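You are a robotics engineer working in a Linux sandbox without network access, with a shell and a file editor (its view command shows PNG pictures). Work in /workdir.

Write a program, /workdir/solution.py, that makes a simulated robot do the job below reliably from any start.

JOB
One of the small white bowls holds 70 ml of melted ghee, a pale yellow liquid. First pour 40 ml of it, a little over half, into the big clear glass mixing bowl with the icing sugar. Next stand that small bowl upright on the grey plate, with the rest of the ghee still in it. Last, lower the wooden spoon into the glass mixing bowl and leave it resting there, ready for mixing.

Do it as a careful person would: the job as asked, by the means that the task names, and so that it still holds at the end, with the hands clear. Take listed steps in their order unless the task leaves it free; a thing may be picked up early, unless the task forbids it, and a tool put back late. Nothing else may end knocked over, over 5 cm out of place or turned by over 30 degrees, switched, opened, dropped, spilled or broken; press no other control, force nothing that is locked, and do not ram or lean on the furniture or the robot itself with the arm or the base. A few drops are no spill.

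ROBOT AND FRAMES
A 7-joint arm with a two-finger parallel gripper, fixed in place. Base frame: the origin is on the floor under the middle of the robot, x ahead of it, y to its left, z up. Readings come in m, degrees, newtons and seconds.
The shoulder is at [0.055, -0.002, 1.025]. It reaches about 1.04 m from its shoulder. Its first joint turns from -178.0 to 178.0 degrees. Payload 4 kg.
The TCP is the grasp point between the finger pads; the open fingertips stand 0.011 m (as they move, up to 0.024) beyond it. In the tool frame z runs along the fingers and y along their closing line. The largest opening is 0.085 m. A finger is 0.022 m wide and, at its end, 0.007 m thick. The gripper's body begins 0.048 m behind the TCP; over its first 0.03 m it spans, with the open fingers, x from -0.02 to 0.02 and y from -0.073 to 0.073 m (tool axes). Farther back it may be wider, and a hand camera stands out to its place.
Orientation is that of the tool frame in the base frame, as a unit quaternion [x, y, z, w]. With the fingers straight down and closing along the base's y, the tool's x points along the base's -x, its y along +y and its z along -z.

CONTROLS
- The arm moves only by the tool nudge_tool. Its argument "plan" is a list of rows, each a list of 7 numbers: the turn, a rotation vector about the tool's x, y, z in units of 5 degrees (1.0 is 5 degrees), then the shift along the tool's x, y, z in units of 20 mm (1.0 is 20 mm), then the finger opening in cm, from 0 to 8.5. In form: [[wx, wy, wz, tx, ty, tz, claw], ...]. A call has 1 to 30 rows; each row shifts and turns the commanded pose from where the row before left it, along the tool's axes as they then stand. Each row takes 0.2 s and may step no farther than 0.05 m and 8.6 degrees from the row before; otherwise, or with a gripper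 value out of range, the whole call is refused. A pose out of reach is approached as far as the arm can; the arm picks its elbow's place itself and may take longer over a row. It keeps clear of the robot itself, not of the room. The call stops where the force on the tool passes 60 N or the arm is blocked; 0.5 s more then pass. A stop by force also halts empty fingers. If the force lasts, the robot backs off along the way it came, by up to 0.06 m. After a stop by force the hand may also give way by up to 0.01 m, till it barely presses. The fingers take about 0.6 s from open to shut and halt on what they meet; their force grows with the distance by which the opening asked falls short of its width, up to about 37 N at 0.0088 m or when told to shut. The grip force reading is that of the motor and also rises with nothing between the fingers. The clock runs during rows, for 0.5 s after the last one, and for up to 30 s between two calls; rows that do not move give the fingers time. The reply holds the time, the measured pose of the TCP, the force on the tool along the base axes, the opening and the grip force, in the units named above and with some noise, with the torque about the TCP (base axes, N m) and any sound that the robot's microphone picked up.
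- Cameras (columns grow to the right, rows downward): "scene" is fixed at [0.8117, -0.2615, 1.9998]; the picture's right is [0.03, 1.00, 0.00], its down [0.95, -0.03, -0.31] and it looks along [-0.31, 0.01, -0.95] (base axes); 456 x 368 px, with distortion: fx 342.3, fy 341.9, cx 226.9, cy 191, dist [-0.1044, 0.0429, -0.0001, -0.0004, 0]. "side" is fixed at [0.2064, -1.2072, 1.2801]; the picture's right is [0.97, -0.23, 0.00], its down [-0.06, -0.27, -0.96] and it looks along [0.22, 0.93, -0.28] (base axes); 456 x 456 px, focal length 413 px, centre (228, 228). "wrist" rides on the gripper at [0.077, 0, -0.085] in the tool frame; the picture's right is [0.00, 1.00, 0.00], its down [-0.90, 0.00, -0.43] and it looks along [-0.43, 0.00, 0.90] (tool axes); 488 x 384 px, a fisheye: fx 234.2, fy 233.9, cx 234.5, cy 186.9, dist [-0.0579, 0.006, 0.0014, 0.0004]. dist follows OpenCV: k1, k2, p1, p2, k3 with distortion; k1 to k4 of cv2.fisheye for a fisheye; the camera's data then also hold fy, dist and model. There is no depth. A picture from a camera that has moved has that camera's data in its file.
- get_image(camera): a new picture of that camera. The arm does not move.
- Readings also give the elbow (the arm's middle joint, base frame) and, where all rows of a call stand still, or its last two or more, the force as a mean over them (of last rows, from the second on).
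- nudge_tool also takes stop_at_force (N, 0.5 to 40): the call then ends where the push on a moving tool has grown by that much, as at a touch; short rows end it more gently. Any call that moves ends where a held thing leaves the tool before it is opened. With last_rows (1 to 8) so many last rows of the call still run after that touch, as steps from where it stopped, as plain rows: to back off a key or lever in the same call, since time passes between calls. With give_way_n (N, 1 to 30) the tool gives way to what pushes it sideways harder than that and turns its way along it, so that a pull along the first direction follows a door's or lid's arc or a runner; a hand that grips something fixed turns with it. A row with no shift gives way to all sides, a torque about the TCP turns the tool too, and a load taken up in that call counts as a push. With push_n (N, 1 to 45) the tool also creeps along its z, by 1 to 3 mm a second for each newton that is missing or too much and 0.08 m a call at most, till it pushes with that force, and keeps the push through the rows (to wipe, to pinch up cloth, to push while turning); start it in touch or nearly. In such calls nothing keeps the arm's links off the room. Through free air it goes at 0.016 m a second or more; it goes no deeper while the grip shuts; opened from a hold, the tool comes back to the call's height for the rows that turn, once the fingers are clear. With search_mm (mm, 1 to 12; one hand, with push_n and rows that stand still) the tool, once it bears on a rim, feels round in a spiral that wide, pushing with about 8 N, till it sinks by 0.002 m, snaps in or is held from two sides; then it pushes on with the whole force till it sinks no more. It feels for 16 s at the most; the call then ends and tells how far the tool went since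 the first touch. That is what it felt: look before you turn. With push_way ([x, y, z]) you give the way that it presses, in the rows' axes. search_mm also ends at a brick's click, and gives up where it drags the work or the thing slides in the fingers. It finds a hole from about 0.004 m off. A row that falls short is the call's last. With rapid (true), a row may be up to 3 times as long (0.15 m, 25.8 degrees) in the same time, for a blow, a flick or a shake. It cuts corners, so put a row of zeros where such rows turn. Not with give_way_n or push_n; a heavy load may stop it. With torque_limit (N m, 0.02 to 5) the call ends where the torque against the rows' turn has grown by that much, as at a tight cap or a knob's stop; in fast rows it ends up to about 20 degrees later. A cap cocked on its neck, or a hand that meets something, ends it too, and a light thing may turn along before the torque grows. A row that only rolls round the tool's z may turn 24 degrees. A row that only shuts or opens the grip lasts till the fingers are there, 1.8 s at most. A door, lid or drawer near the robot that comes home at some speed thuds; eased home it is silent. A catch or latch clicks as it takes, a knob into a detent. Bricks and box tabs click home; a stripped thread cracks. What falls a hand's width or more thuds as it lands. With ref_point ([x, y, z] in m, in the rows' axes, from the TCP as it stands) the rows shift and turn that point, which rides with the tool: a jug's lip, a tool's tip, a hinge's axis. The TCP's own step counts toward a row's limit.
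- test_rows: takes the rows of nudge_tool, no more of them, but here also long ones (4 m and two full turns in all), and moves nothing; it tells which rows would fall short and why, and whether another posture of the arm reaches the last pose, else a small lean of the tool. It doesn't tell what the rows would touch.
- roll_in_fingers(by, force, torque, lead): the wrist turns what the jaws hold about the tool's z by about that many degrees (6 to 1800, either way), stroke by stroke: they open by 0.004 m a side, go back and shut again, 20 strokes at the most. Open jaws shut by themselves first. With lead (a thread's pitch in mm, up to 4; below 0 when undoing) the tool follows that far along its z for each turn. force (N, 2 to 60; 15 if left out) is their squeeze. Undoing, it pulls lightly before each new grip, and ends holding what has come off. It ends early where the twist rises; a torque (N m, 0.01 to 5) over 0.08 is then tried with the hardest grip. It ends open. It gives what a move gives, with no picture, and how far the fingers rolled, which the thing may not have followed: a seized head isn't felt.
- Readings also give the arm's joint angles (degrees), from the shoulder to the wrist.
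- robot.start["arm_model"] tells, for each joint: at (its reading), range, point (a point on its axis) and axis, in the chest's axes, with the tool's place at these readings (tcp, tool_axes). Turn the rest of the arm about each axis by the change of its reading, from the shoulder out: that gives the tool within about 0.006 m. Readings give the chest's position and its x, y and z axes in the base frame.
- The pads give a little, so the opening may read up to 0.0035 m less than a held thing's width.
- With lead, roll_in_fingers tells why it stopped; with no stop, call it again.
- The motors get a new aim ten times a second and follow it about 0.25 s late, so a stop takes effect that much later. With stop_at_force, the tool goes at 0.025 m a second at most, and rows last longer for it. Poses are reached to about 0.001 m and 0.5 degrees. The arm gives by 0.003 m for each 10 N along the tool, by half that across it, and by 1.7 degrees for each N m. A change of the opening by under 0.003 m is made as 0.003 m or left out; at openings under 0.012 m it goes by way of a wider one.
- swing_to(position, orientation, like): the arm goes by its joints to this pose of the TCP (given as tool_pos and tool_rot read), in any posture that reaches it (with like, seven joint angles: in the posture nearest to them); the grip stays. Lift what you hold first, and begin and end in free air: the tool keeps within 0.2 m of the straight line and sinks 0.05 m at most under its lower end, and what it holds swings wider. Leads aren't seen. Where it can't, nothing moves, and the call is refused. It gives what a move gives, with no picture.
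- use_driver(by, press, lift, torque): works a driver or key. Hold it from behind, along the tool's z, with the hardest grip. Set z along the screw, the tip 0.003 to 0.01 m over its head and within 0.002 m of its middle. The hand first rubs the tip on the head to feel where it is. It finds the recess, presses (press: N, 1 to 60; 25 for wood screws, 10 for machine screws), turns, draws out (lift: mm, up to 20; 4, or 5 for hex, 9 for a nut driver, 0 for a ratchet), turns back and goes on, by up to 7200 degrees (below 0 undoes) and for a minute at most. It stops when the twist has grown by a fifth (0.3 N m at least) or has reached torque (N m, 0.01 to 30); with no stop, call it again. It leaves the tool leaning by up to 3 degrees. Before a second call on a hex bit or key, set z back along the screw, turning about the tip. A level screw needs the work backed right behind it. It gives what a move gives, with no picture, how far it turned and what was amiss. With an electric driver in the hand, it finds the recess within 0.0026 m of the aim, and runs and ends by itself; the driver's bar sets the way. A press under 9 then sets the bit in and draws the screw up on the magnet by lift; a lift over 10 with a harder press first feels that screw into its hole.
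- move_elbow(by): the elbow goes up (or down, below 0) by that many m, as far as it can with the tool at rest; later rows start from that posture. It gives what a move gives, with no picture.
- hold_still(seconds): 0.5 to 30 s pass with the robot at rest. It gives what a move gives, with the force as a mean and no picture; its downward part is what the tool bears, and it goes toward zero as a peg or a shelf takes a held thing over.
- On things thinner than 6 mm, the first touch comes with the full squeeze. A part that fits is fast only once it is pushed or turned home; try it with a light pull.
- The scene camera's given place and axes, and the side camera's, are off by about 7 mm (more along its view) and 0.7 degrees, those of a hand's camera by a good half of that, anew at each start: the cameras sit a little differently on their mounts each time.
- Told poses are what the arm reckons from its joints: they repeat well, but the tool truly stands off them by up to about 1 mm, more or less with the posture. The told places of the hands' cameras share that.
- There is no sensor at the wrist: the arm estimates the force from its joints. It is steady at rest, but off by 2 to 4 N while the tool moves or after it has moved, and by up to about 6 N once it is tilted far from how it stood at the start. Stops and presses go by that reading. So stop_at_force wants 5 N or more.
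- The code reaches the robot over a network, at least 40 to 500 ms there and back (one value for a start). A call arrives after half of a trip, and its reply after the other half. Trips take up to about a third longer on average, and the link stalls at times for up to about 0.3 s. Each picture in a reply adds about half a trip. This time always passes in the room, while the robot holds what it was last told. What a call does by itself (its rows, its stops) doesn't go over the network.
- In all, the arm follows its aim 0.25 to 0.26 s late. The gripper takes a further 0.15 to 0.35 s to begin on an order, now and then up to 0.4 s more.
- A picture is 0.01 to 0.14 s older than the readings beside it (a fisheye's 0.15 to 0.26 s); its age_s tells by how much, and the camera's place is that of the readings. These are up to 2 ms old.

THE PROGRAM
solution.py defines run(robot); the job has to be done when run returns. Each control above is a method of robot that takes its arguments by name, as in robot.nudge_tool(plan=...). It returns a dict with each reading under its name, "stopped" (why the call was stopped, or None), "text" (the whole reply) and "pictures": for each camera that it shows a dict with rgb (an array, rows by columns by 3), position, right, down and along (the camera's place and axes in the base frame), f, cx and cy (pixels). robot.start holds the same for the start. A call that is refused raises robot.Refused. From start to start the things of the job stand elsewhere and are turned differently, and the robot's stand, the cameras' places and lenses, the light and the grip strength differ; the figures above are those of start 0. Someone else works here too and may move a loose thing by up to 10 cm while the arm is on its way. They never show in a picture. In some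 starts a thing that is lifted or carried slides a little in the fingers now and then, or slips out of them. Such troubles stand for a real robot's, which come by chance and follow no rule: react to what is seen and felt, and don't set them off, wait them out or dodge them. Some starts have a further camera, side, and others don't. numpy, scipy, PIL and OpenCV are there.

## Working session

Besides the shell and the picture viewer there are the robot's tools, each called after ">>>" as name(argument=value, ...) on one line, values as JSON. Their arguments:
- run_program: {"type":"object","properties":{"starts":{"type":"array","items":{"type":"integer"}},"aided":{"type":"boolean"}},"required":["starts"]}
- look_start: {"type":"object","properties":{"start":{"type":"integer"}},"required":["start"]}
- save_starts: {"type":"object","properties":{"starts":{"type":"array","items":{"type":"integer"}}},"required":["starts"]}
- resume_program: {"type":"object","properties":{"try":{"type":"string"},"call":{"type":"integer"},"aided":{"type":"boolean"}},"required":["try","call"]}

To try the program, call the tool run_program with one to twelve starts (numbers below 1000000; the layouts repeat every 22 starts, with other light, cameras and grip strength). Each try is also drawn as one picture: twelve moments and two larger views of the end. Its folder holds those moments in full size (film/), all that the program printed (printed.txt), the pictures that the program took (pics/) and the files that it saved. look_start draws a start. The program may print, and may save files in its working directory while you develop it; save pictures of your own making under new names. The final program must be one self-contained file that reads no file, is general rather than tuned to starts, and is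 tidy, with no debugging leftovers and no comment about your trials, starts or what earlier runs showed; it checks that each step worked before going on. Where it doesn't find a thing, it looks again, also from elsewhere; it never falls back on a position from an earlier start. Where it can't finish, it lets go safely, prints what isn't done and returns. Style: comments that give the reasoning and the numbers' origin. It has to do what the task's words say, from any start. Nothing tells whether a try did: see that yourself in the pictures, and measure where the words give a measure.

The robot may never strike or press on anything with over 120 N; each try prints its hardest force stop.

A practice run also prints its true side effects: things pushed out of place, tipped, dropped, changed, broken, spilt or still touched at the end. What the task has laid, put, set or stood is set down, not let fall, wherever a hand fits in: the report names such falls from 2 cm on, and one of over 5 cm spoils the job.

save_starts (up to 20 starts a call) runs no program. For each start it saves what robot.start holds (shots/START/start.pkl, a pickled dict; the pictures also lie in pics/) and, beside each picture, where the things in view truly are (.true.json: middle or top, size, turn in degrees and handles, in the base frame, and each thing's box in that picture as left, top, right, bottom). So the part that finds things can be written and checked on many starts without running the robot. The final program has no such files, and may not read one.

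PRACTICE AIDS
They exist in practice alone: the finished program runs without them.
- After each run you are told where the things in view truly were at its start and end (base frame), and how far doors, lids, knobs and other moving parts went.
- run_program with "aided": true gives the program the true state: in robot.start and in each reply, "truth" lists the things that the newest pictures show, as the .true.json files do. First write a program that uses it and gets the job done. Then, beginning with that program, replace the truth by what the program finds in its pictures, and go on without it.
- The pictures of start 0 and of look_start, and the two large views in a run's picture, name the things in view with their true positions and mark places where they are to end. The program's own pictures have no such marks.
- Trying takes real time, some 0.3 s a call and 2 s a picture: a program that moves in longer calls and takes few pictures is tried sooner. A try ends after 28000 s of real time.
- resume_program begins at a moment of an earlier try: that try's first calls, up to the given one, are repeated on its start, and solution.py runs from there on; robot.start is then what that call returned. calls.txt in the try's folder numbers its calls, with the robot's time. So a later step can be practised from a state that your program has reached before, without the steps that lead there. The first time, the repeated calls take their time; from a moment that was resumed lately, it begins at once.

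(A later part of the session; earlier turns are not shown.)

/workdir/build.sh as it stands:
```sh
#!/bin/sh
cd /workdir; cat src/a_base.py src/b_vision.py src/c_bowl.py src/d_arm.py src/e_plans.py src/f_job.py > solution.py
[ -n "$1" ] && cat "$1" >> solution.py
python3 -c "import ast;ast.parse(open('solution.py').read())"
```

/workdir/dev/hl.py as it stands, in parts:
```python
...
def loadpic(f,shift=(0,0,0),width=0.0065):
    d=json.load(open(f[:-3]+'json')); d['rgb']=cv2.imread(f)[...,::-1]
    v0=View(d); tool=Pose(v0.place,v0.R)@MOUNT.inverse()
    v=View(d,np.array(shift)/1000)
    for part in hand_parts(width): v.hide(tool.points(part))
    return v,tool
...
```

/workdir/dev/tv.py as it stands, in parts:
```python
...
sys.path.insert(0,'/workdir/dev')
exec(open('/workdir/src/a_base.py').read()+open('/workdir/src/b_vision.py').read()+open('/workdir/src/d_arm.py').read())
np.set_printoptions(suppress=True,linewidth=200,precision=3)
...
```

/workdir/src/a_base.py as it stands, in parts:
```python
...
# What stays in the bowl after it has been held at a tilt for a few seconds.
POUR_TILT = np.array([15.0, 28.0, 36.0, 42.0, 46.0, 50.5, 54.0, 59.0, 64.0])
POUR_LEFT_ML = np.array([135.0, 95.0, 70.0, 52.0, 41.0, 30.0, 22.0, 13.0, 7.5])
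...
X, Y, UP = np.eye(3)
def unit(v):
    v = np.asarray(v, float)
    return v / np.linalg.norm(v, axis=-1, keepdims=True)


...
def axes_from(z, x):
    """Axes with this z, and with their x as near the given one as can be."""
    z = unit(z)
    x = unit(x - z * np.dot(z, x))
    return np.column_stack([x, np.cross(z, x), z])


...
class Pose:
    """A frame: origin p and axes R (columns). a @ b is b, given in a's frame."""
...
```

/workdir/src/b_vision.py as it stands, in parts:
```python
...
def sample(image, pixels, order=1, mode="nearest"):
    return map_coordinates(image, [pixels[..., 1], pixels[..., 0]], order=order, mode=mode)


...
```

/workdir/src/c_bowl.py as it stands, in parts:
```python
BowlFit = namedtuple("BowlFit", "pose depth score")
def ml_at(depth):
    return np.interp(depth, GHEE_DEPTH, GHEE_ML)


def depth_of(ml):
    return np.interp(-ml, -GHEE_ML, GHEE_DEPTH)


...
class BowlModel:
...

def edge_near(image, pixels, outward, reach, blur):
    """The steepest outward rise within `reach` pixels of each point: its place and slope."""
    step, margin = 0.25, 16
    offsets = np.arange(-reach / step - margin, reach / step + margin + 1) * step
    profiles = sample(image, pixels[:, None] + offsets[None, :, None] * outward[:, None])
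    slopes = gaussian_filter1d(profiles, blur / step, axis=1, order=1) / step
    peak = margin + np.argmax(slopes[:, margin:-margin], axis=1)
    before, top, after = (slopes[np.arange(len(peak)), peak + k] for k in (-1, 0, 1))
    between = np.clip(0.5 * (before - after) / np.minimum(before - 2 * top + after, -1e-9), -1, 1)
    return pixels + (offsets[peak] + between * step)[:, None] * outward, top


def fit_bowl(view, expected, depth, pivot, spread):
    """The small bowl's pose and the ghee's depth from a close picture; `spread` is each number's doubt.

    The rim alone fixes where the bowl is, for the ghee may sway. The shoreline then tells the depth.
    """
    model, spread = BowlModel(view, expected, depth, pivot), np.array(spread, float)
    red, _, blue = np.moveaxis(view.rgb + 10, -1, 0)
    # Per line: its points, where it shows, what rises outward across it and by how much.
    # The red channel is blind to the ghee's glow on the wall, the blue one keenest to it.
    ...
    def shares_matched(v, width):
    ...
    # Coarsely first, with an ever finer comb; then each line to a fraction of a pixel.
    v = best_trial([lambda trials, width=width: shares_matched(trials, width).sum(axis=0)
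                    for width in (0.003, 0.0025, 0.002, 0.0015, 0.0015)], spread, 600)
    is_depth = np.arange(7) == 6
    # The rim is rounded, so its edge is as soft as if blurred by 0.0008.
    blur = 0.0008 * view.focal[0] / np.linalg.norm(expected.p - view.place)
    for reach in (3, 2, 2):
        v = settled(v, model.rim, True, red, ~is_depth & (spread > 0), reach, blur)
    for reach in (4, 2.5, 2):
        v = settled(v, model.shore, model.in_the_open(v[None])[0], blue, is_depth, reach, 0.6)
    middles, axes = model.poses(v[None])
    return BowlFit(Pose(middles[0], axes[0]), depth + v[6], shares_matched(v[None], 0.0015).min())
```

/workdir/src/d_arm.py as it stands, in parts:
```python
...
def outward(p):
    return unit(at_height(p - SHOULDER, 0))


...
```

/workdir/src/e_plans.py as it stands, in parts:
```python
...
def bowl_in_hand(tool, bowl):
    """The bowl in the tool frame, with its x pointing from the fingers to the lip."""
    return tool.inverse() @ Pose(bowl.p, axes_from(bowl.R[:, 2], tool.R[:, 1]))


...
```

View /workdir/view/a.png

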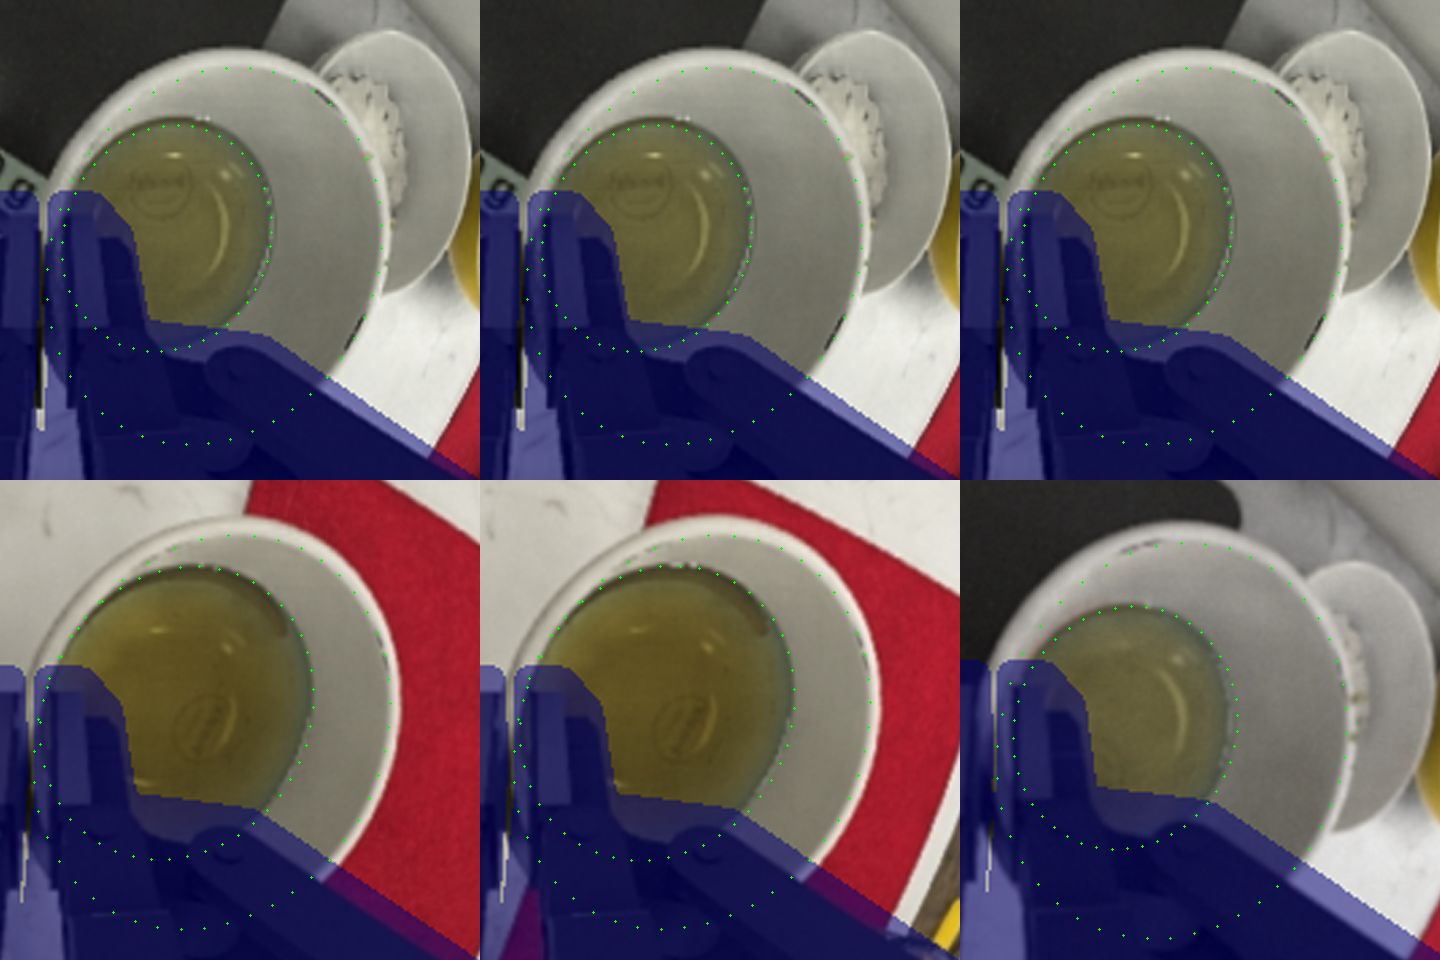

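```bash
cd /workdir && python3 - <<'E'
p='src/c_bowl.py'; s=open(p).read()
a=s.index("def edge_near"); b=s.index("def fit_bowl")
s=s[:a]+'''def edge_near(image, pixels, outward, reach, blur):
    """The outward rise within `reach` pixels of each point: its place and slope.

    Of two that are alike it takes the outer one: the ghee's meniscus may mirror the wall.
    """
    step, margin = 0.25, 16
    offsets = np.arange(-reach / step - margin, reach / step + margin + 1) * step
    profiles = sample(image, pixels[:, None] + offsets[None, :, None] * outward[:, None])
    slopes = gaussian_filter1d(profiles, blur / step, axis=1, order=1) / step
    before, here, after = (slopes[:, margin + k:k - margin] for k in (-1, 0, 1))
    steepest = here.max(axis=1, keepdims=True)
    peaks = (here == steepest) | (here > before) & (here >= after) & (here > SHARE * steepest)
    peak = np.argmax(peaks * np.arange(1, peaks.shape[1] + 1), axis=1)
    before, top, after = (slope[np.arange(len(peak)), peak] for slope in (before, here, after))
    between = np.clip(0.5 * (before - after) / np.minimum(before - 2 * top + after, -1e-9), -1, 1)
    return pixels + (offsets[margin + peak] + between * step)[:, None] * outward, top


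SHARE=0.4
'''+s[b:]
s=s.replace('''    return BowlFit(Pose(middles[0], axes[0]), depth + v[6], shares_matched(v[None], 0.0015).min())''','''    score = min(shares_matched(v[None], 0.0015)[0, 0], shares_matched(v[None], 0.003)[1, 0])
    return BowlFit(Pose(middles[0], axes[0]), depth + v[6], score)''')
s=s.replace("for reach in (4, 2.5, 2):","for reach in REACH:").replace("SHARE=0.4","SHARE=0.4; REACH=(5,4,3)")
open(p,'w').write(s)
E
cat > dev/th7.py <<'E'
exec(open('/workdir/dev/hl.py').read())
exec(' '.join(sys.argv[2:]))
P=[0.004, 0, 0.005, 0, 5.0, 0, 0.004]
for run in sorted(glob.glob('runs/'+sys.argv[1])):
    L=open(run+'/printed.txt').read().splitlines()
    shift=[float(x) for x in re.findall(r'shift \[(.*?)\]',' '.join(L))[-1].split()]
    calls=[l.split()[-1] for l in open(run+'/calls.txt') if l[0].isdigit()]
    fs=sorted(f for f in glob.glob(run+'/pics/*.png') if '/000_' not in f)
    g=[i for i,c in enumerate(calls) if c=='get_image']
    out=[]; ml=70
    first=[k for k,i in enumerate(g) if calls[i-1]=='hold_still'][0]
    for k,(i,f) in enumerate(zip(g,fs)):
        if calls[i-1]=='nudge_tool' and calls[i-2]=='hold_still' and k>first: pass
        if 'hold_still' in calls[g[k-1]:i-1] and k: ml=33
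        if k<first or 'wrist' not in f or (calls[i-1]!='hold_still' and not ALL): continue
        v,tool=loadpic(f,shift)
        hz=tool.R.T@UP; hz[1]=0; held=Pose([-0.002,0.0432,0.016],axes_from(unit(hz)*np.cos(np.radians(13))+Y*np.sin(np.radians(13)),Y))
        r=fit_bowl(v,tool@held,depth_of(ml),tool,P); out.append('%s%.1f (%.2f z%.1f)'%('' if calls[i-1]=='hold_still' else '~',ml_at(r.depth),r.score,bowl_in_hand(tool,r.pose).p[2]*1000))
    print(run[5:],' '.join(out))
E
sed -i 's/^exec(.\ .\.join/ALL=0;&/' dev/th7.py; python3 dev/th7.py '011*' 'ALL=1;SHARE=1;REACH=(4,2.5,2)' & python3 dev/th7.py '011*' 'ALL=1' > /tmp/b.txt; wait; echo; cat /tmp/b.txt
```

```text
011_start0 69.3 (1.00 z17.4) 69.4 (1.00 z17.3) 36.2 (0.98 z17.3) 29.2 (1.00 z17.3)
011_start1 66.9 (1.00 z14.2) 66.8 (1.00 z14.4) 36.8 (1.00 z14.4) 27.8 (0.99 z14.4) ~21.3 (1.00 z13.5) ~32.2 (1.00 z13.3) ~19.4 (0.94 z12.0) ~28.6 (0.87 z12.9) ~22.1 (0.35 z17.9) ~15.1 (0.46 z-7.8)
011_start11 70.3 (1.00 z14.3) 70.5 (1.00 z14.3) 36.4 (1.00 z14.1) 31.1 (1.00 z14.8)
011_start16 71.6 (0.98 z18.2) 38.4 (1.00 z17.9) 33.6 (0.98 z17.8)
011_start2 68.3 (0.97 z14.2) 68.9 (0.96 z14.3) 38.3 (0.96 z14.2) 29.6 (0.97 z14.2) ~29.4 (1.00 z13.8) ~28.9 (1.00 z13.4) ~22.9 (0.97 z13.0) ~30.1 (0.96 z13.4) ~19.9 (0.31 z7.3) ~36.7 (0.64 z-1.7)
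011_start9 69.7 (0.94 z16.7) 69.0 (1.00 z16.5) 40.0 (0.98 z17.6) 39.4 (0.99 z17.5) 29.6 (1.00 z18.9) 29.5 (1.00 z19.0) ~22.7 (1.00 z19.1) ~29.7 (1.00 z19.1) ~31.6 (1.00 z18.7) ~30.8 (0.80 z18.9) ~13.4 (0.32 z7.6) ~37.2 (0.51 z3.1)

011_start0 69.3 (1.00 z17.4) 69.4 (1.00 z17.3) 36.3 (0.98 z17.3) 29.2 (1.00 z17.3)
011_start1 66.8 (1.00 z14.3) 66.7 (1.00 z14.4) 36.9 (1.00 z14.5) 28.0 (0.99 z14.4) ~21.3 (1.00 z13.5) ~32.2 (1.00 z13.3) ~17.7 (0.94 z12.0) ~28.0 (0.91 z13.4) ~19.0 (0.35 z17.7) ~15.2 (0.47 z-8.2)
011_start11 70.5 (1.00 z14.3) 70.6 (1.00 z14.3) 36.4 (1.00 z14.1) 31.1 (1.00 z14.8)
011_start16 71.6 (0.98 z18.2) 38.5 (1.00 z17.9) 33.7 (0.98 z17.8)
011_start2 68.3 (0.97 z14.2) 69.0 (0.96 z14.3) 38.3 (0.96 z14.2) 30.1 (0.97 z14.2) ~29.8 (1.00 z13.8) ~29.2 (1.00 z13.4) ~22.9 (0.99 z13.1) ~30.3 (0.95 z13.4) ~16.6 (0.33 z8.9) ~40.3 (0.54 z-6.2)
011_start9 69.7 (0.94 z16.7) 69.0 (1.00 z16.5) 40.0 (0.98 z17.6) 39.6 (0.99 z17.5) 29.8 (1.00 z18.9) 29.5 (1.00 z19.0) ~22.7 (1.00 z19.1) ~33.0 (1.00 z19.1) ~32.9 (0.99 z18.7) ~31.2 (0.79 z18.9) ~13.1 (0.32 z7.7) ~35.4 (0.47 z-0.9)
```

```bash
cd /workdir && python3 - <<'E'
p='src/c_bowl.py'; s=open(p).read()
s=s.replace("SHARE=0.4; REACH=(5,4,3)\n","").replace("SHARE * steepest","0.4 * steepest").replace("in REACH:","in (5, 4, 3):")
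open(p,'w').write(s)
p='src/a_base.py'; s=open(p).read()
s=s.replace("POUR_TILT = np.array([15.0, 28.0, 36.0, 42.0, 46.0, 50.5, 54.0, 59.0, 64.0])","POUR_TILT = np.array([15.0, 28.0, 36.0, 42.0, 46.5, 51.0, 54.5, 59.5, 64.5])")
open(p,'w').write(s)
E
python3 dev/th5.py | grep dist | head -16; cat dev/tp.py; cat dev/tq.py; python3 dev/tp.py
```

```text
007_start11/c0_0.pkl dist 220 [ 4.8  1.1 -1.2] ml 69.9 (70.0) 0.98
007_start11/c0_1.pkl dist 160 [ 3.9  1.  -1.1] ml 70.4 (70.0) 0.94
007_start11/v0.pkl dist 300 [ 4.8  1.4 -1.8] ml 70.1 (70.0) 1.00
007_start11/w0_0.pkl dist 221 [ 4.4  1.8 -0.7] ml 71.8 (70.3) 0.99
007_start11/w0_1.pkl dist 160 [ 4.3  0.6 -1.9] ml 70.7 (70.3) 0.99
007_start11/w1_0.pkl dist 224 [ 4.9  0.9 -0.9] ml 52.8 (52.7) 0.97
007_start11/w1_1.pkl dist 163 [ 4.6  0.2 -1.4] ml 51.8 (52.7) 0.99
007_start11/w2_0.pkl dist 227 [ 3.8  1.2 -2.2] ml 24.4 (52.7) 0.98
007_start11/w2_1.pkl dist 166 [ 3.8  0.9 -1.8] ml 24.1 (52.7) 0.99
007_start11/w3_0.pkl dist 223 [ 4.7  1.5 -0.9] ml 24.4 (25.3) 0.99
007_start11/w3_1.pkl dist 161 [ 4.6  1.3 -1.1] ml 24.0 (25.3) 0.99
007_start11/w4_0.pkl dist 229 [ 4.8  1.  -1.3] ml 80.3 (24.2) 0.14
007_start11/w4_1.pkl dist 165 [ 4.   1.1 -1.6] ml 2.2 (24.2) 0.14
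008_start1/v0.pkl dist 400 [ 1.5 -2.5 -5.1] ml 70.7 (70.0) 1.00
008_start1/v1.pkl dist 170 [ 0.9 -2.3 -3.2] ml 69.8 (70.0) 0.99
008_start11/v0.pkl dist 400 [ 5.1  0.8 -2.1] ml 71.5 (70.0) 0.98
import sys,pickle,json,time
exec(''.join(open(f'/workdir/src/{n}.py').read() for n in ('a_base','b_vision','c_bowl','d_arm','e_plans')))
np.set_printoptions(suppress=True,linewidth=200,precision=0)
rng=np.random.default_rng(0)
for s in range(22):
    d=pickle.load(open(f'/workdir/shots/{s}/start.pkl','rb')); T={x['name']:x for x in json.load(open(f'/workdir/shots/{s}/pics/000_scene.true.json'))['things']}
    e=pose_at(d['joint angles']); assert np.linalg.norm(e.p-d['tool_pos'])<0.02, (e.p,d['tool_pos'])
    b=Pose(at_height(T['small bowl']['centre'],COUNTER+BOWL_HEIGHT)); m=Pose(at_height(T['mixing bowl']['centre'],MIXING_RIM)); pl=at_height(T['side plate']['centre'],PLATE_WELL+BOWL_HEIGHT)
    sp=Pose(at_height(T['wooden spoon']['centre'],0.866),turn(UP,T['wooden spoon']['yaw']))
    t0=time.time(); o=f'{s:2d} '
    try:
        viewpoint(b.p,0.33); viewpoint(b.p,0.12,(-50,50)); viewpoint(pl,0.14); viewpoint(sp.p,0.25); viewpoint(m.p,0.3)
        tool=plan_pinch(b,0.0235,m,MIXING_BOWL); held=bowl_in_hand(tool,b); q=joints_for(tool); assert np.abs(pose_at(q).R-tool.R).max()<1e-6 and np.abs(pose_at(q).p-tool.p).max()<1e-6
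        r=plan_pour(held,m); st=plan_stand(held,pl); up=lifted(tool@held,held)
        ok=[reachable(*(drawn_in(x@held.inverse()) for x in arc(A,B,0.02))) for A,B in ((up,r),(r,lifted(st,held)))]
        o+=f"tilt {angle_between(tool.R[:,2],-UP):.0f} ov {overlap(held)*1000:.0f} pull {apart(up.p,b.p)*1000:.0f} pour yaw {yaw_of(r):.0f} off {apart(r.p+0.056*r.R[:,0],m.p)*1000:.0f} stand {yaw_of(st):.0f} q{joints_for(st@held.inverse())} {ok}"
        tool=plan_spoon_grip(sp,m); held=tool.inverse()@sp; aw,rest,_,_=plan_rest(held,m); g=held.inverse()
        o+=f" | along {g.p[0]*1000:.0f} lean {np.degrees(np.arcsin(g.R[0,2])):.0f} flip {g.R[0,0]<0:d} side {wrapped(bearing(-rest.R[:,0])-bearing(outward(m.p))):.0f} roll {np.degrees(np.arcsin(rest.R[2,1]/np.cos(np.radians(29)))):.0f} q7 {joints_for(tool)[6]:.0f}>{joints_for(rest@g)[6]:.0f}"
    except Trouble as e: o+=' TROUBLE '+str(e)
    print(o,f'{time.time()-t0:.1f}s')
import sys,pickle,json,time
exec(''.join(open(f'/workdir/src/{n}.py').read() for n in ('a_base','b_vision','c_bowl','d_arm','e_plans')))
np.set_printoptions(suppress=True,linewidth=200,precision=3)
def span(t): return np.linalg.norm(t.p-HAND*t.R[:,2]-SHOULDER)
for s in (12,15,17):
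    T={x['name']:x for x in json.load(open(f'/workdir/shots/{s}/pics/000_scene.true.json'))['things']}
    m=Pose(at_height(T['mixing bowl']['centre'],MIXING_RIM)); sp=Pose(at_height(T['wooden spoon']['centre'],0.866),turn(UP,T['wooden spoon']['yaw']))
    print(s)
    for along in (-0.11,-0.06,-0.02,0.02,0.05):
      for lean in (-40,-30,-20,-10,0,15,30):
       for flip in (0,1):
        g=spoon_grip(along,lean,flip); held=g.inverse()
        if not reachable(sp@g): continue
        o=f'{along} {lean} {flip} pick {span(sp@g):.3f} camz {(sp@g).points(HAND_BULK)[:,2].min():.3f}|'; n=0
        for roll in (15,30,40,50,60):
          for side in (60,75,90,105,120,135):
           for sg in (1,-1):
            t=resting(m,side*sg,roll*sg)@g; e=spoon_aloft(t,held,MIXING_RIM+0.025)
            if reachable(t,e) and n<5:
                P=t.points(np.vstack([HAND_BULK, *hand_parts(SPOON_OPENING)[::2]])); r=np.linalg.norm(P[:,:2]-m.p[:2],axis=1); wall=np.interp(P[:,2],MIXING_WALL[1:,1],MIXING_WALL[1:,0])
                gap=np.maximum(P[:,2]-MIXING_RIM,wall-r).min()
                if gap>0.008 and P[:,2].min()>0.93: o+=f' {side*sg},{roll}: z{P[:,2].min():.3f} gap{gap*1000:.0f} in{apart(e.p,t.p)*100:.0f} |'; n+=1
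        print(o)
 0 tilt 25 ov 23 pull 0 pour yaw -85 off 2 stand -130 q[ 25.   8.   0. 130.  31.  53. -95.] [True, True] | along -38 lean 10 flip 0 side 105 roll 10 q7 -10>-71 0.1s
 1 tilt 33 ov 23 pull 0 pour yaw -94 off 45 stand -120 q[  -2.   13.    0.  129.   48.   47. -100.] [True, True] | along -35 lean 0 flip 0 side 90 roll 30 q7 -143>-81 0.6s
 2 tilt 25 ov 23 pull 0 pour yaw -94 off 45 stand -110 q[  4.   8.   0. 130.  37.  44. -78.] [True, True] | along -45 lean 40 flip 0 side -180 roll 0 q7 -121>0 0.4s
 3 tilt 25 ov 23 pull 0 pour yaw -85 off 2 stand -100 q[ 85.   7.   0. 132.  40.  39. -69.] [True, True] | along -31 lean -15 flip 0 side 90 roll 0 q7 -12>-70 0.1s
 4 tilt 28 ov 23 pull 3 pour yaw -94 off 40 stand -70 q[ 72.  19.   0. 117.  21.  19.  -5.] [True, True] | along -34 lean -5 flip 0 side 105 roll 30 q7 -38>-59 0.4s
 5 tilt 31 ov 23 pull 0 pour yaw -94 off 30 stand -110 q[ 75.  10.   0. 132.  48.  42. -89.] [True, True] | along -38 lean 10 flip 0 side 120 roll 30 q7 149>-58 0.5s
 6 tilt 25 ov 23 pull 5 pour yaw -94 off 5 stand -100 q[  5.   7.   0. 132.  40.  39. -68.] [True, True] | along -12 lean -10 flip 0 side 90 roll 20 q7 141>-66 0.2s
 7 tilt 25 ov 23 pull 0 pour yaw -94 off 20 stand -70 q[ 79.  21.   0. 112.  19.  25.  -2.] [True, True] | along -44 lean 35 flip 0 side 180 roll 0 q7 -149>0 0.2s
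 8 tilt 42 ov 23 pull 26 pour yaw -84 off 2 stand -120 q[ 113.   18.    0.  131.   63.   48. -116.] [True, True] | along -34 lean -5 flip 0 side 105 roll 30 q7 162>-60 0.4s
 9 tilt 33 ov 23 pull 0 pour yaw -94 off 40 stand -120 q[   8.   10.    0.  133.   47.   49. -104.] [True, True] | along -35 lean 0 flip 0 side 90 roll 30 q7 148>-81 0.5s
10 tilt 25 ov 23 pull 29 pour yaw -84 off 2 stand -110 q[ 74.   6.   0. 133.  37.  45. -81.] [True, True] | along -36 lean 5 flip 0 side 120 roll 20 q7 -163>-53 0.1s
11 tilt 25 ov 23 pull 0 pour yaw -85 off 2 stand -110 q[ 22.   7.   0. 131.  37.  44. -79.] [True, True] | along -11 lean -15 flip 0 side 90 roll 10 q7 158>-66 0.1s
12 tilt 42 ov 23 pull 0 pour yaw -94 off 35 stand -120 q[  -9.   16.    0.  133.   62.   49. -118.] [True, True] | along -36 lean 5 flip 0 side 90 roll 40 q7 129>-87 1.1s
13 tilt 28 ov 23 pull 3 pour yaw -94 off 45 stand -70 q[-42.  10.   0. 129.  31.  16. -16.] [True, True] | along -31 lean -15 flip 0 side 75 roll 20 q7 160>-80 0.4s
14 tilt 31 ov 23 pull 9 pour yaw -94 off 30 stand -110 q[ 31.  10.   0. 132.  48.  42. -89.] [True, True] | along -34 lean -5 flip 0 side 105 roll 30 q7 147>-60 0.4s
15 tilt 42 ov 23 pull 0 pour yaw -94 off 40 stand -110 q[ -19.   17.    0.  133.   73.   41. -113.] [True, True] TROUBLE the spoon can't be brought to the mixing bowl within the arm's reach 0.2s
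16 tilt 25 ov 23 pull 0 pour yaw -94 off 10 stand -100 q[-12.   9.   0. 130.  40.  38. -66.] [True, True] | along -43 lean 30 flip 0 side 150 roll 10 q7 -81>-35 0.1s
17 tilt 42 ov 23 pull 0 pour yaw -94 off 30 stand -120 q[   9.   17.    0.  131.   63.   48. -117.] [True, True] | along -12 lean -10 flip 0 side 75 roll 30 q7 159>-87 0.6s
18 tilt 25 ov 23 pull 14 pour yaw -85 off 2 stand -70 q[ 69.   7.   0. 131.  29.  20. -16.] [True, True] | along -14 lean -5 flip 0 side 105 roll 10 q7 40>-56 0.1s
19 tilt 31 ov 23 pull 0 pour yaw -94 off 45 stand -130 q[  39.    9.    0.  133.   37.   54. -106.] [True, True] | along -46 lean 45 flip 0 side -180 roll 0 q7 47>0 0.4s
20 tilt 31 ov 23 pull 0 pour yaw -94 off 30 stand -70 q[-33.  11.   0. 130.  36.  11. -20.] [True, True] | along -65 lean 40 flip 0 side -180 roll 0 q7 -158>0 0.1s
21 tilt 25 ov 23 pull 0 pour yaw -94 off 30 stand -130 q[ 36.   6.   0. 133.  30.  54. -99.] [True, True] | along -44 lean 35 flip 0 side 165 roll 10 q7 -111>-18 0.2s
```

```bash
cd /workdir && ./build.sh
```

```text
(no output)
```

>>> run_program(starts=[4,5,6,7,8,10,12,13,14,17,19,20])

```text
start 4: the program ran to its end; ended at 312 s after 217 calls; force stops 0; side effects: none; picture: runs/012_start4/film.png
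truly, at the start (base frame, m): small bowl middle [0.839, 0.231, 0.888], turned -159.0 degrees; mixing bowl middle [0.854, -0.005, 0.919], turned -81.0 degrees; side plate middle [0.292, 0.463, 0.87], turned 93.0 degrees; wooden spoon middle [0.319, 0.077, 0.868], turned -24.0 degrees; spatula middle [0.58, -0.235, 0.864], turned -8.0 degrees
truly, at the end (base frame, m): small bowl middle [0.295, 0.467, 0.894], turned -157.0 degrees; mixing bowl middle [0.854, -0.005, 0.919], turned -81.0 degrees; side plate middle [0.292, 0.463, 0.87], turned 93.0 degrees; wooden spoon middle [0.319, 0.077, 0.868], turned -24.0 degrees; dish of chopped pistachios middle [0.55, 0.45, 0.875], turned -90.0 degrees; pestle middle [0.53, 0.65, 0.879], turned -82.0 degrees
truly, parts that move: kitchen scale tare button slides from 0 (shut) to 2 (open) mm: -0 at the start, -0 to -0 on the way, -0 at the end; dial turns from 0 (shut) to 355 (open) degrees: 0 at the start, 0 to 0 on the way, 0 at the end
 small bowl on the plate: the bowl of ghee does not stand where it should.
#examine shift [ 0.19645753 -2.1064023  -6.60084668] ml [np.float64(33.263434150634886), np.float64(30.70001442877859)]
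Could not yet stand the small bowl on the plate: the bowl of ghee does not stand where it should.
#examine shift [ 0.13661323 -3.07085506 -5.85953209] ml [np.float64(32.97542655051042), np.float64(30.91802143819306)]
#bowl overlap 25.3 tilt 1.2 ml 27.5 score 0.82 w 0.0059 [ 0.9 43.2 11.6]
#bowl overlap 25.6 tilt 0.4 ml 27.0 score 0.86 w 0.0059 [ 0.6 43.2 11.3]
#loose 0.65 0.66
#bowl overlap 24.5 tilt 0.6 ml 28.5 score 0.65 w 0.0059 [ 0.2 43.2 12.3]
#loose 0.74 0.80
#bowl overlap 21.7 tilt 1.9 ml 29.6 score 0.80 w 0.0059 [-0.2 43.3 13.7]
#set down True gap -3.2
Could not yet stand the small bowl on the plate: the bowl of ghee does not stand where it should.
#examine shift [ 0.18153703 -2.70079128 -5.93283119] ml [np.float64(33.216821260369635), np.float64(31.324434118561047)]
#bowl overlap 24.5 tilt 1.6 ml 28.0 score 0.84 w 0.0065 [ 1.3 43.2 12.8]
#loose 0.68 0.68
#bowl overlap 24.8 tilt 0.6 ml 33.5 score 0.68 w 0.0065 [ 1.7 43.2 12.6]
#loose 0.47 0.44
Could not yet stand the small bowl on the plate: the bowl in the hand can't be made out.
#set down True gap -2.1
#examine shift [-0.204319   -2.85678271 -5.89420526] ml [np.float64(33.4917928873022), np.float64(31.086049921761017)]
#bowl overlap 22.9 tilt 2.4 ml 26.2 score 0.91 w 0.0056 [-0.1 43.2 14.1]
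#bowl overlap 23.6 tilt 0.7 ml 25.0 score 0.85 w 0.0056 [ 0.1 43.2 13.3]
#loose 0.57 0.61
#bowl overlap 24.6 tilt 0.6 ml 29.7 score 0.57 w 0.0056 [ 0.7 43.2 12.3]
#loose 0.73 0.70
#bowl overlap 23.4 tilt 0.5 ml 30.0 score 0.73 w 0.0056 [ 0.  43.2 13.5]
#set down True gap -2.6
Could not yet stand the small bowl on the plate: the bowl of ghee does not stand where it should.
#examine shift [ 0.01553149 -2.38575482 -5.81514374] ml [np.float64(33.59601361345688), np.float64(31.141603756154446)]
#bowl overlap 24.8 tilt 0.4 ml 28.5 score 0.80 w 0.0065 [ 0.4 43.2 12. ]
#bowl overlap 25.0 tilt 0.7 ml 28.2 score 0.86 w 0.0065 [-0.3 43.2 11.5]
#loose 0.80 0.77
#bowl overlap 24.6 tilt 0.4 ml 25.3 score 0.80 w 0.0065 [ 0.2 43.2 12.1]
#loose 0.67 0.72
#bowl overlap 24.3 tilt 0.7 ml 32.0 score 0.67 w 0.0065 [ 0.1 43.2 12.6]
#set down True gap -1.7
Could not yet stand the small bowl on the plate: the bowl of ghee does not stand where it should.
Not done: stand the small bowl on the plate.
Not done: lay the spoon into the mixing bowl.

start 5: the program ran to its end; ended at 361 s after 184 calls; force stops 0; side effects: none; picture: runs/012_start5/film.png
truly, at the start (base frame, m): small bowl middle [0.81, 0.21, 0.888], turned 173.0 degrees; mixing bowl middle [0.854, -0.129, 0.919], turned -97.0 degrees; side plate middle [0.309, 0.208, 0.87], turned -154.0 degrees; wooden spoon middle [0.249, -0.354, 0.868], turned 76.0 degrees; spatula middle [0.58, -0.335, 0.864], turned -8.0 degrees
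truly, at the end (base frame, m): small bowl middle [0.312, 0.219, 0.894], turned 152.0 degrees; mixing bowl middle [0.854, -0.129, 0.919], turned -97.0 degrees; side plate middle [0.309, 0.208, 0.87], turned -154.0 degrees; wooden spoon middle [0.835, -0.088, 0.944], turned -71.0 degrees; place mat middle [0.71, -0.066, 0.861], its own corners [[0.47, 0.101, 0.862], [0.47, -0.232, 0.862], [0.95, -0.232, 0.862], [0.95, 0.101, 0.862]], 100% lying open; pinch bowl middle [0.613, 0.139, 0.881], turned -90.0 degrees; spatula middle [0.58, -0.335, 0.864], turned -8.0 degrees; fluted ramekin middle [0.687, 0.17, 0.879], turned -90.0 degrees
truly, parts that move: kitchen scale tare button slides from 0 (shut) to 2 (open) mm: -0 at the start, -0 to -0 on the way, -0 at the end; utensil drawer slides from 0 (shut) to 340 (open) mm: 0 at the start, 0 to 0 on the way, 0 at the end; dial turns from 0 (shut) to 355 (open) degrees: 0 at the start, 0 to 0 on the way, 0 at the end; linen drawer slides from 0 (shut) to 340 (open) mm: 0 at the start, 0 to 0 on the way, 0 at the end
.00 w 0.0053 [-0.5 43.2 18.4]
Could not yet pour 40 ml of ghee into the mixing bowl: with this grip the mixing bowl is out of reach.
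#set down True gap 0.1
#examine shift [-4.80194245  0.32428921  1.0598005 ] ml [np.float64(37.58727823135331), np.float64(38.73321771799886)]
#bowl overlap 25.4 tilt 1.0 ml 36.4 score 1.00 w 0.0061 [ 0.3 43.2 11.7]
#bowl overlap 23.5 tilt 2.2 ml 36.1 score 0.97 w 0.0057 [ 0.1 43.2 13.5]
#bowl overlap 23.7 tilt 0.4 ml 36.5 score 1.00 w 0.0057 [-0.7 43.2 13. ]
#bowl overlap 22.2 tilt 0.5 ml 39.3 score 1.00 w 0.0057 [-1.  43.2 14.5]
#bowl overlap 21.7 tilt 0.7 ml 35.2 score 1.00 w 0.0057 [-0.3 43.2 15.5]
#bowl overlap 21.3 tilt 0.5 ml 29.1 score 1.00 w 0.0057 [-0.3 43.2 16. ]
#tilt 50.9 aim 30.4 after 32.0 abs 29.1 keep 30.4
Poured about 38 ml of ghee; 32 ml are left.
#bowl overlap 21.4 tilt 0.1 ml 26.2 score 1.00 w 0.0057 [-0.3 43.2 15.9]
#bowl overlap 21.7 tilt 2.9 ml 25.6 score 1.00 w 0.0053 [ 0.3 43.2 15.5]
#bowl overlap 22.0 tilt 0.6 ml 28.5 score 1.00 w 0.0053 [ 0.1 43.2 15. ]
#bowl overlap 22.8 tilt 0.3 ml 31.1 score 0.99 w 0.0053 [ 0.3 43.2 14.2]
#bowl overlap 22.4 tilt 0.4 ml 28.2 score 1.00 w 0.0053 [-0.2 43.2 14.3]
#set down False gap -5.6
The small bowl stands on the plate with about 31 ml of ghee.
#spoon hover 0.72 8.3
Could not yet lay the spoon into the mixing bowl: the fingers missed the spoon.
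#spoon hover 0.69 7.4
Could not yet lay the spoon into the mixing bowl: stopped in row 3: the held thing left the tool; the commanded pose is now the measured one.
#spoon hover 0.69 8.4
Could not yet lay the spoon into the mixing bowl: stopped in row 3: the held thing left the tool; the commanded pose is now the measured one.
#spoon hover 0.69 9.6
#spoon held 0.52 [ 6.66626439  0.09684499 -1.8437014 ] [8.85452262e-17 2.23480482e+00 5.73627441e-01] w 0.012
Could not yet lay the spoon into the mixing bowl: stopped in row 6: the held thing left the tool; the commanded pose is now the measured one.
#spoon hover 0.69 6.9
Could not yet lay the spoon into the mixing bowl: stopped in row 3: the held thing left the tool; the commanded pose is now the measured one.
#spoon hover 0.69 8.7
#spoon held 0.52 [ 8.13305197 -1.16342995 -2.55862458] [-1.78629312e-16  3.01154249e+00  2.45077521e-02] w 0.012
#spoon held 0.73 [-0.66410427  0.73359735 -2.45240647] [-2.47808829e-15  4.18756239e+00  1.81084522e-01] w 0.0115
#mixing moved 8
#spoon down False [-0.20226725  2.30483094  1.30481083]
#spoon rest 0.80
The spoon rests in the mixing bowl.

start 6: the program ran to its end; ended at 174 s after 80 calls; force stops 0; side effects: none; picture: runs/012_start6/film.png
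truly, at the start (base frame, m): small bowl middle [0.83, -0.223, 0.888], turned -93.0 degrees; mixing bowl middle [0.65, -0.45, 0.919], turned -90.0 degrees; side plate middle [0.354, -0.139, 0.87], turned 72.0 degrees; wooden spoon middle [0.263, -0.673, 0.868], turned 71.0 degrees; pestle middle [0.53, 0.15, 0.879], turned -82.0 degrees; dish of chopped pistachios middle [0.55, -0.05, 0.875], turned -90.0 degrees
truly, at the end (base frame, m): small bowl middle [0.361, -0.129, 0.894], turned -132.0 degrees; mixing bowl middle [0.65, -0.45, 0.919], turned -90.0 degrees; side plate middle [0.354, -0.139, 0.87], turned 71.0 degrees; wooden spoon middle [0.66, -0.411, 0.947], turned -118.0 degrees; pinch bowl middle [0.613, -0.261, 0.881], turned -90.0 degrees; fluted ramekin middle [0.687, -0.23, 0.879], turned -90.0 degrees; place mat middle [0.71, -0.466, 0.861], its own corners [[0.47, -0.299, 0.862], [0.47, -0.632, 0.862], [0.95, -0.632, 0.862], [0.95, -0.299, 0.862]], 100% lying open
truly, parts that move: kitchen scale tare button slides from 0 (shut) to 2 (open) mm: -0 at the start, -0 to -0 on the way, -0 at the end; utensil drawer slides from 0 (shut) to 340 (open) mm: 0 at the start, 0 to 0 on the way, 0 at the end; linen drawer slides from 0 (shut) to 340 (open) mm: 0 at the start, 0 to 0 on the way, 0 at the end
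#examine shift [ 2.07954348  1.91486561 -6.58634181] ml [np.float64(68.89627786226706), np.float64(71.60592857724612)]
#bowl overlap 23.3 tilt 1.3 ml 68.8 score 1.00 w 0.006 [-0.3 43.2 13.1]
#bowl overlap 22.2 tilt 0.2 ml 68.8 score 1.00 w 0.006 [-0.8 43.2 14.1]
#bowl overlap 23.6 tilt 0.6 ml 68.5 score 1.00 w 0.006 [-0.3 43.2 12.7]
#bowl overlap 22.3 tilt 1.6 ml 69.1 score 1.00 w 0.006 [-0.2 43.2 14.4]
#bowl overlap 22.0 tilt 0.4 ml 66.9 score 1.00 w 0.006 [-0.8 43.2 14.4]
#bowl overlap 21.6 tilt 0.7 ml 36.5 score 1.00 w 0.006 [-0.9 43.2 14.8]
#tilt 48.2 aim 36.9 after 39.2 abs 36.5 keep 30.3
#bowl overlap 21.6 tilt 2.2 ml 28.6 score 1.00 w 0.006 [-0.8 43.2 14.6]
#tilt 51.8 aim 30.3 after 31.3 abs 28.6 keep 30.3
Poured about 39 ml of ghee; 31 ml are left.
#bowl overlap 21.1 tilt 0.4 ml 26.9 score 1.00 w 0.006 [-0.3 43.2 15.4]
#bowl overlap 22.1 tilt 0.2 ml 27.3 score 1.00 w 0.006 [-0.  43.2 14.4]
#bowl overlap 21.4 tilt 0.2 ml 27.8 score 1.00 w 0.006 [-0.7 43.2 15. ]
#bowl overlap 23.1 tilt 0.2 ml 26.1 score 1.00 w 0.006 [-0.  43.2 13.3]
#set down True gap -2.2
The small bowl stands on the plate with about 31 ml of ghee.
#spoon hover 0.59 1.0
#spoon held 0.66 [-0.19639352 -0.73547979 -3.83818511] [-3.61097143e-16  6.57768140e+00 -6.30253938e-01] w 0.0116
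#spoon held 0.80 [-5.90463903 -0.15516617 -5.13352027] [ 1.23522673e-16  8.67383278e+00 -8.00438217e-04] w 0.0116
#mixing moved 17
#spoon down True [0.90713373 0.36883626 9.98268425]
#spoon rest 0.75
The spoon rests in the mixing bowl.

start 7: the program ran to its end; ended at 199 s after 125 calls; force stops 0; side effects: none; picture: runs/012_start7/film.png
truly, at the start (base frame, m): small bowl middle [0.731, 0.395, 0.888], turned -90.0 degrees; mixing bowl middle [0.795, 0.167, 0.919], turned 169.0 degrees; side plate middle [0.24, 0.497, 0.87], turned -53.0 degrees; wooden spoon middle [0.34, 0.009, 0.868], turned -80.0 degrees; pinch bowl middle [0.563, 0.389, 0.881], turned -90.0 degrees; fluted ramekin middle [0.637, 0.42, 0.879], turned -90.0 degrees
truly, at the end (base frame, m): small bowl middle [0.247, 0.501, 0.894], turned -72.0 degrees; mixing bowl middle [0.795, 0.167, 0.919], turned 169.0 degrees; side plate middle [0.24, 0.497, 0.87], turned -53.0 degrees; wooden spoon middle [0.746, 0.155, 0.942], turned 12.0 degrees; place mat middle [0.66, 0.184, 0.861], its own corners [[0.42, 0.351, 0.862], [0.42, 0.018, 0.862], [0.9, 0.017, 0.862], [0.9, 0.35, 0.862]], 100% lying open; spatula middle [0.53, -0.085, 0.864], turned -8.0 degrees; pinch bowl middle [0.563, 0.389, 0.881], turned -90.0 degrees
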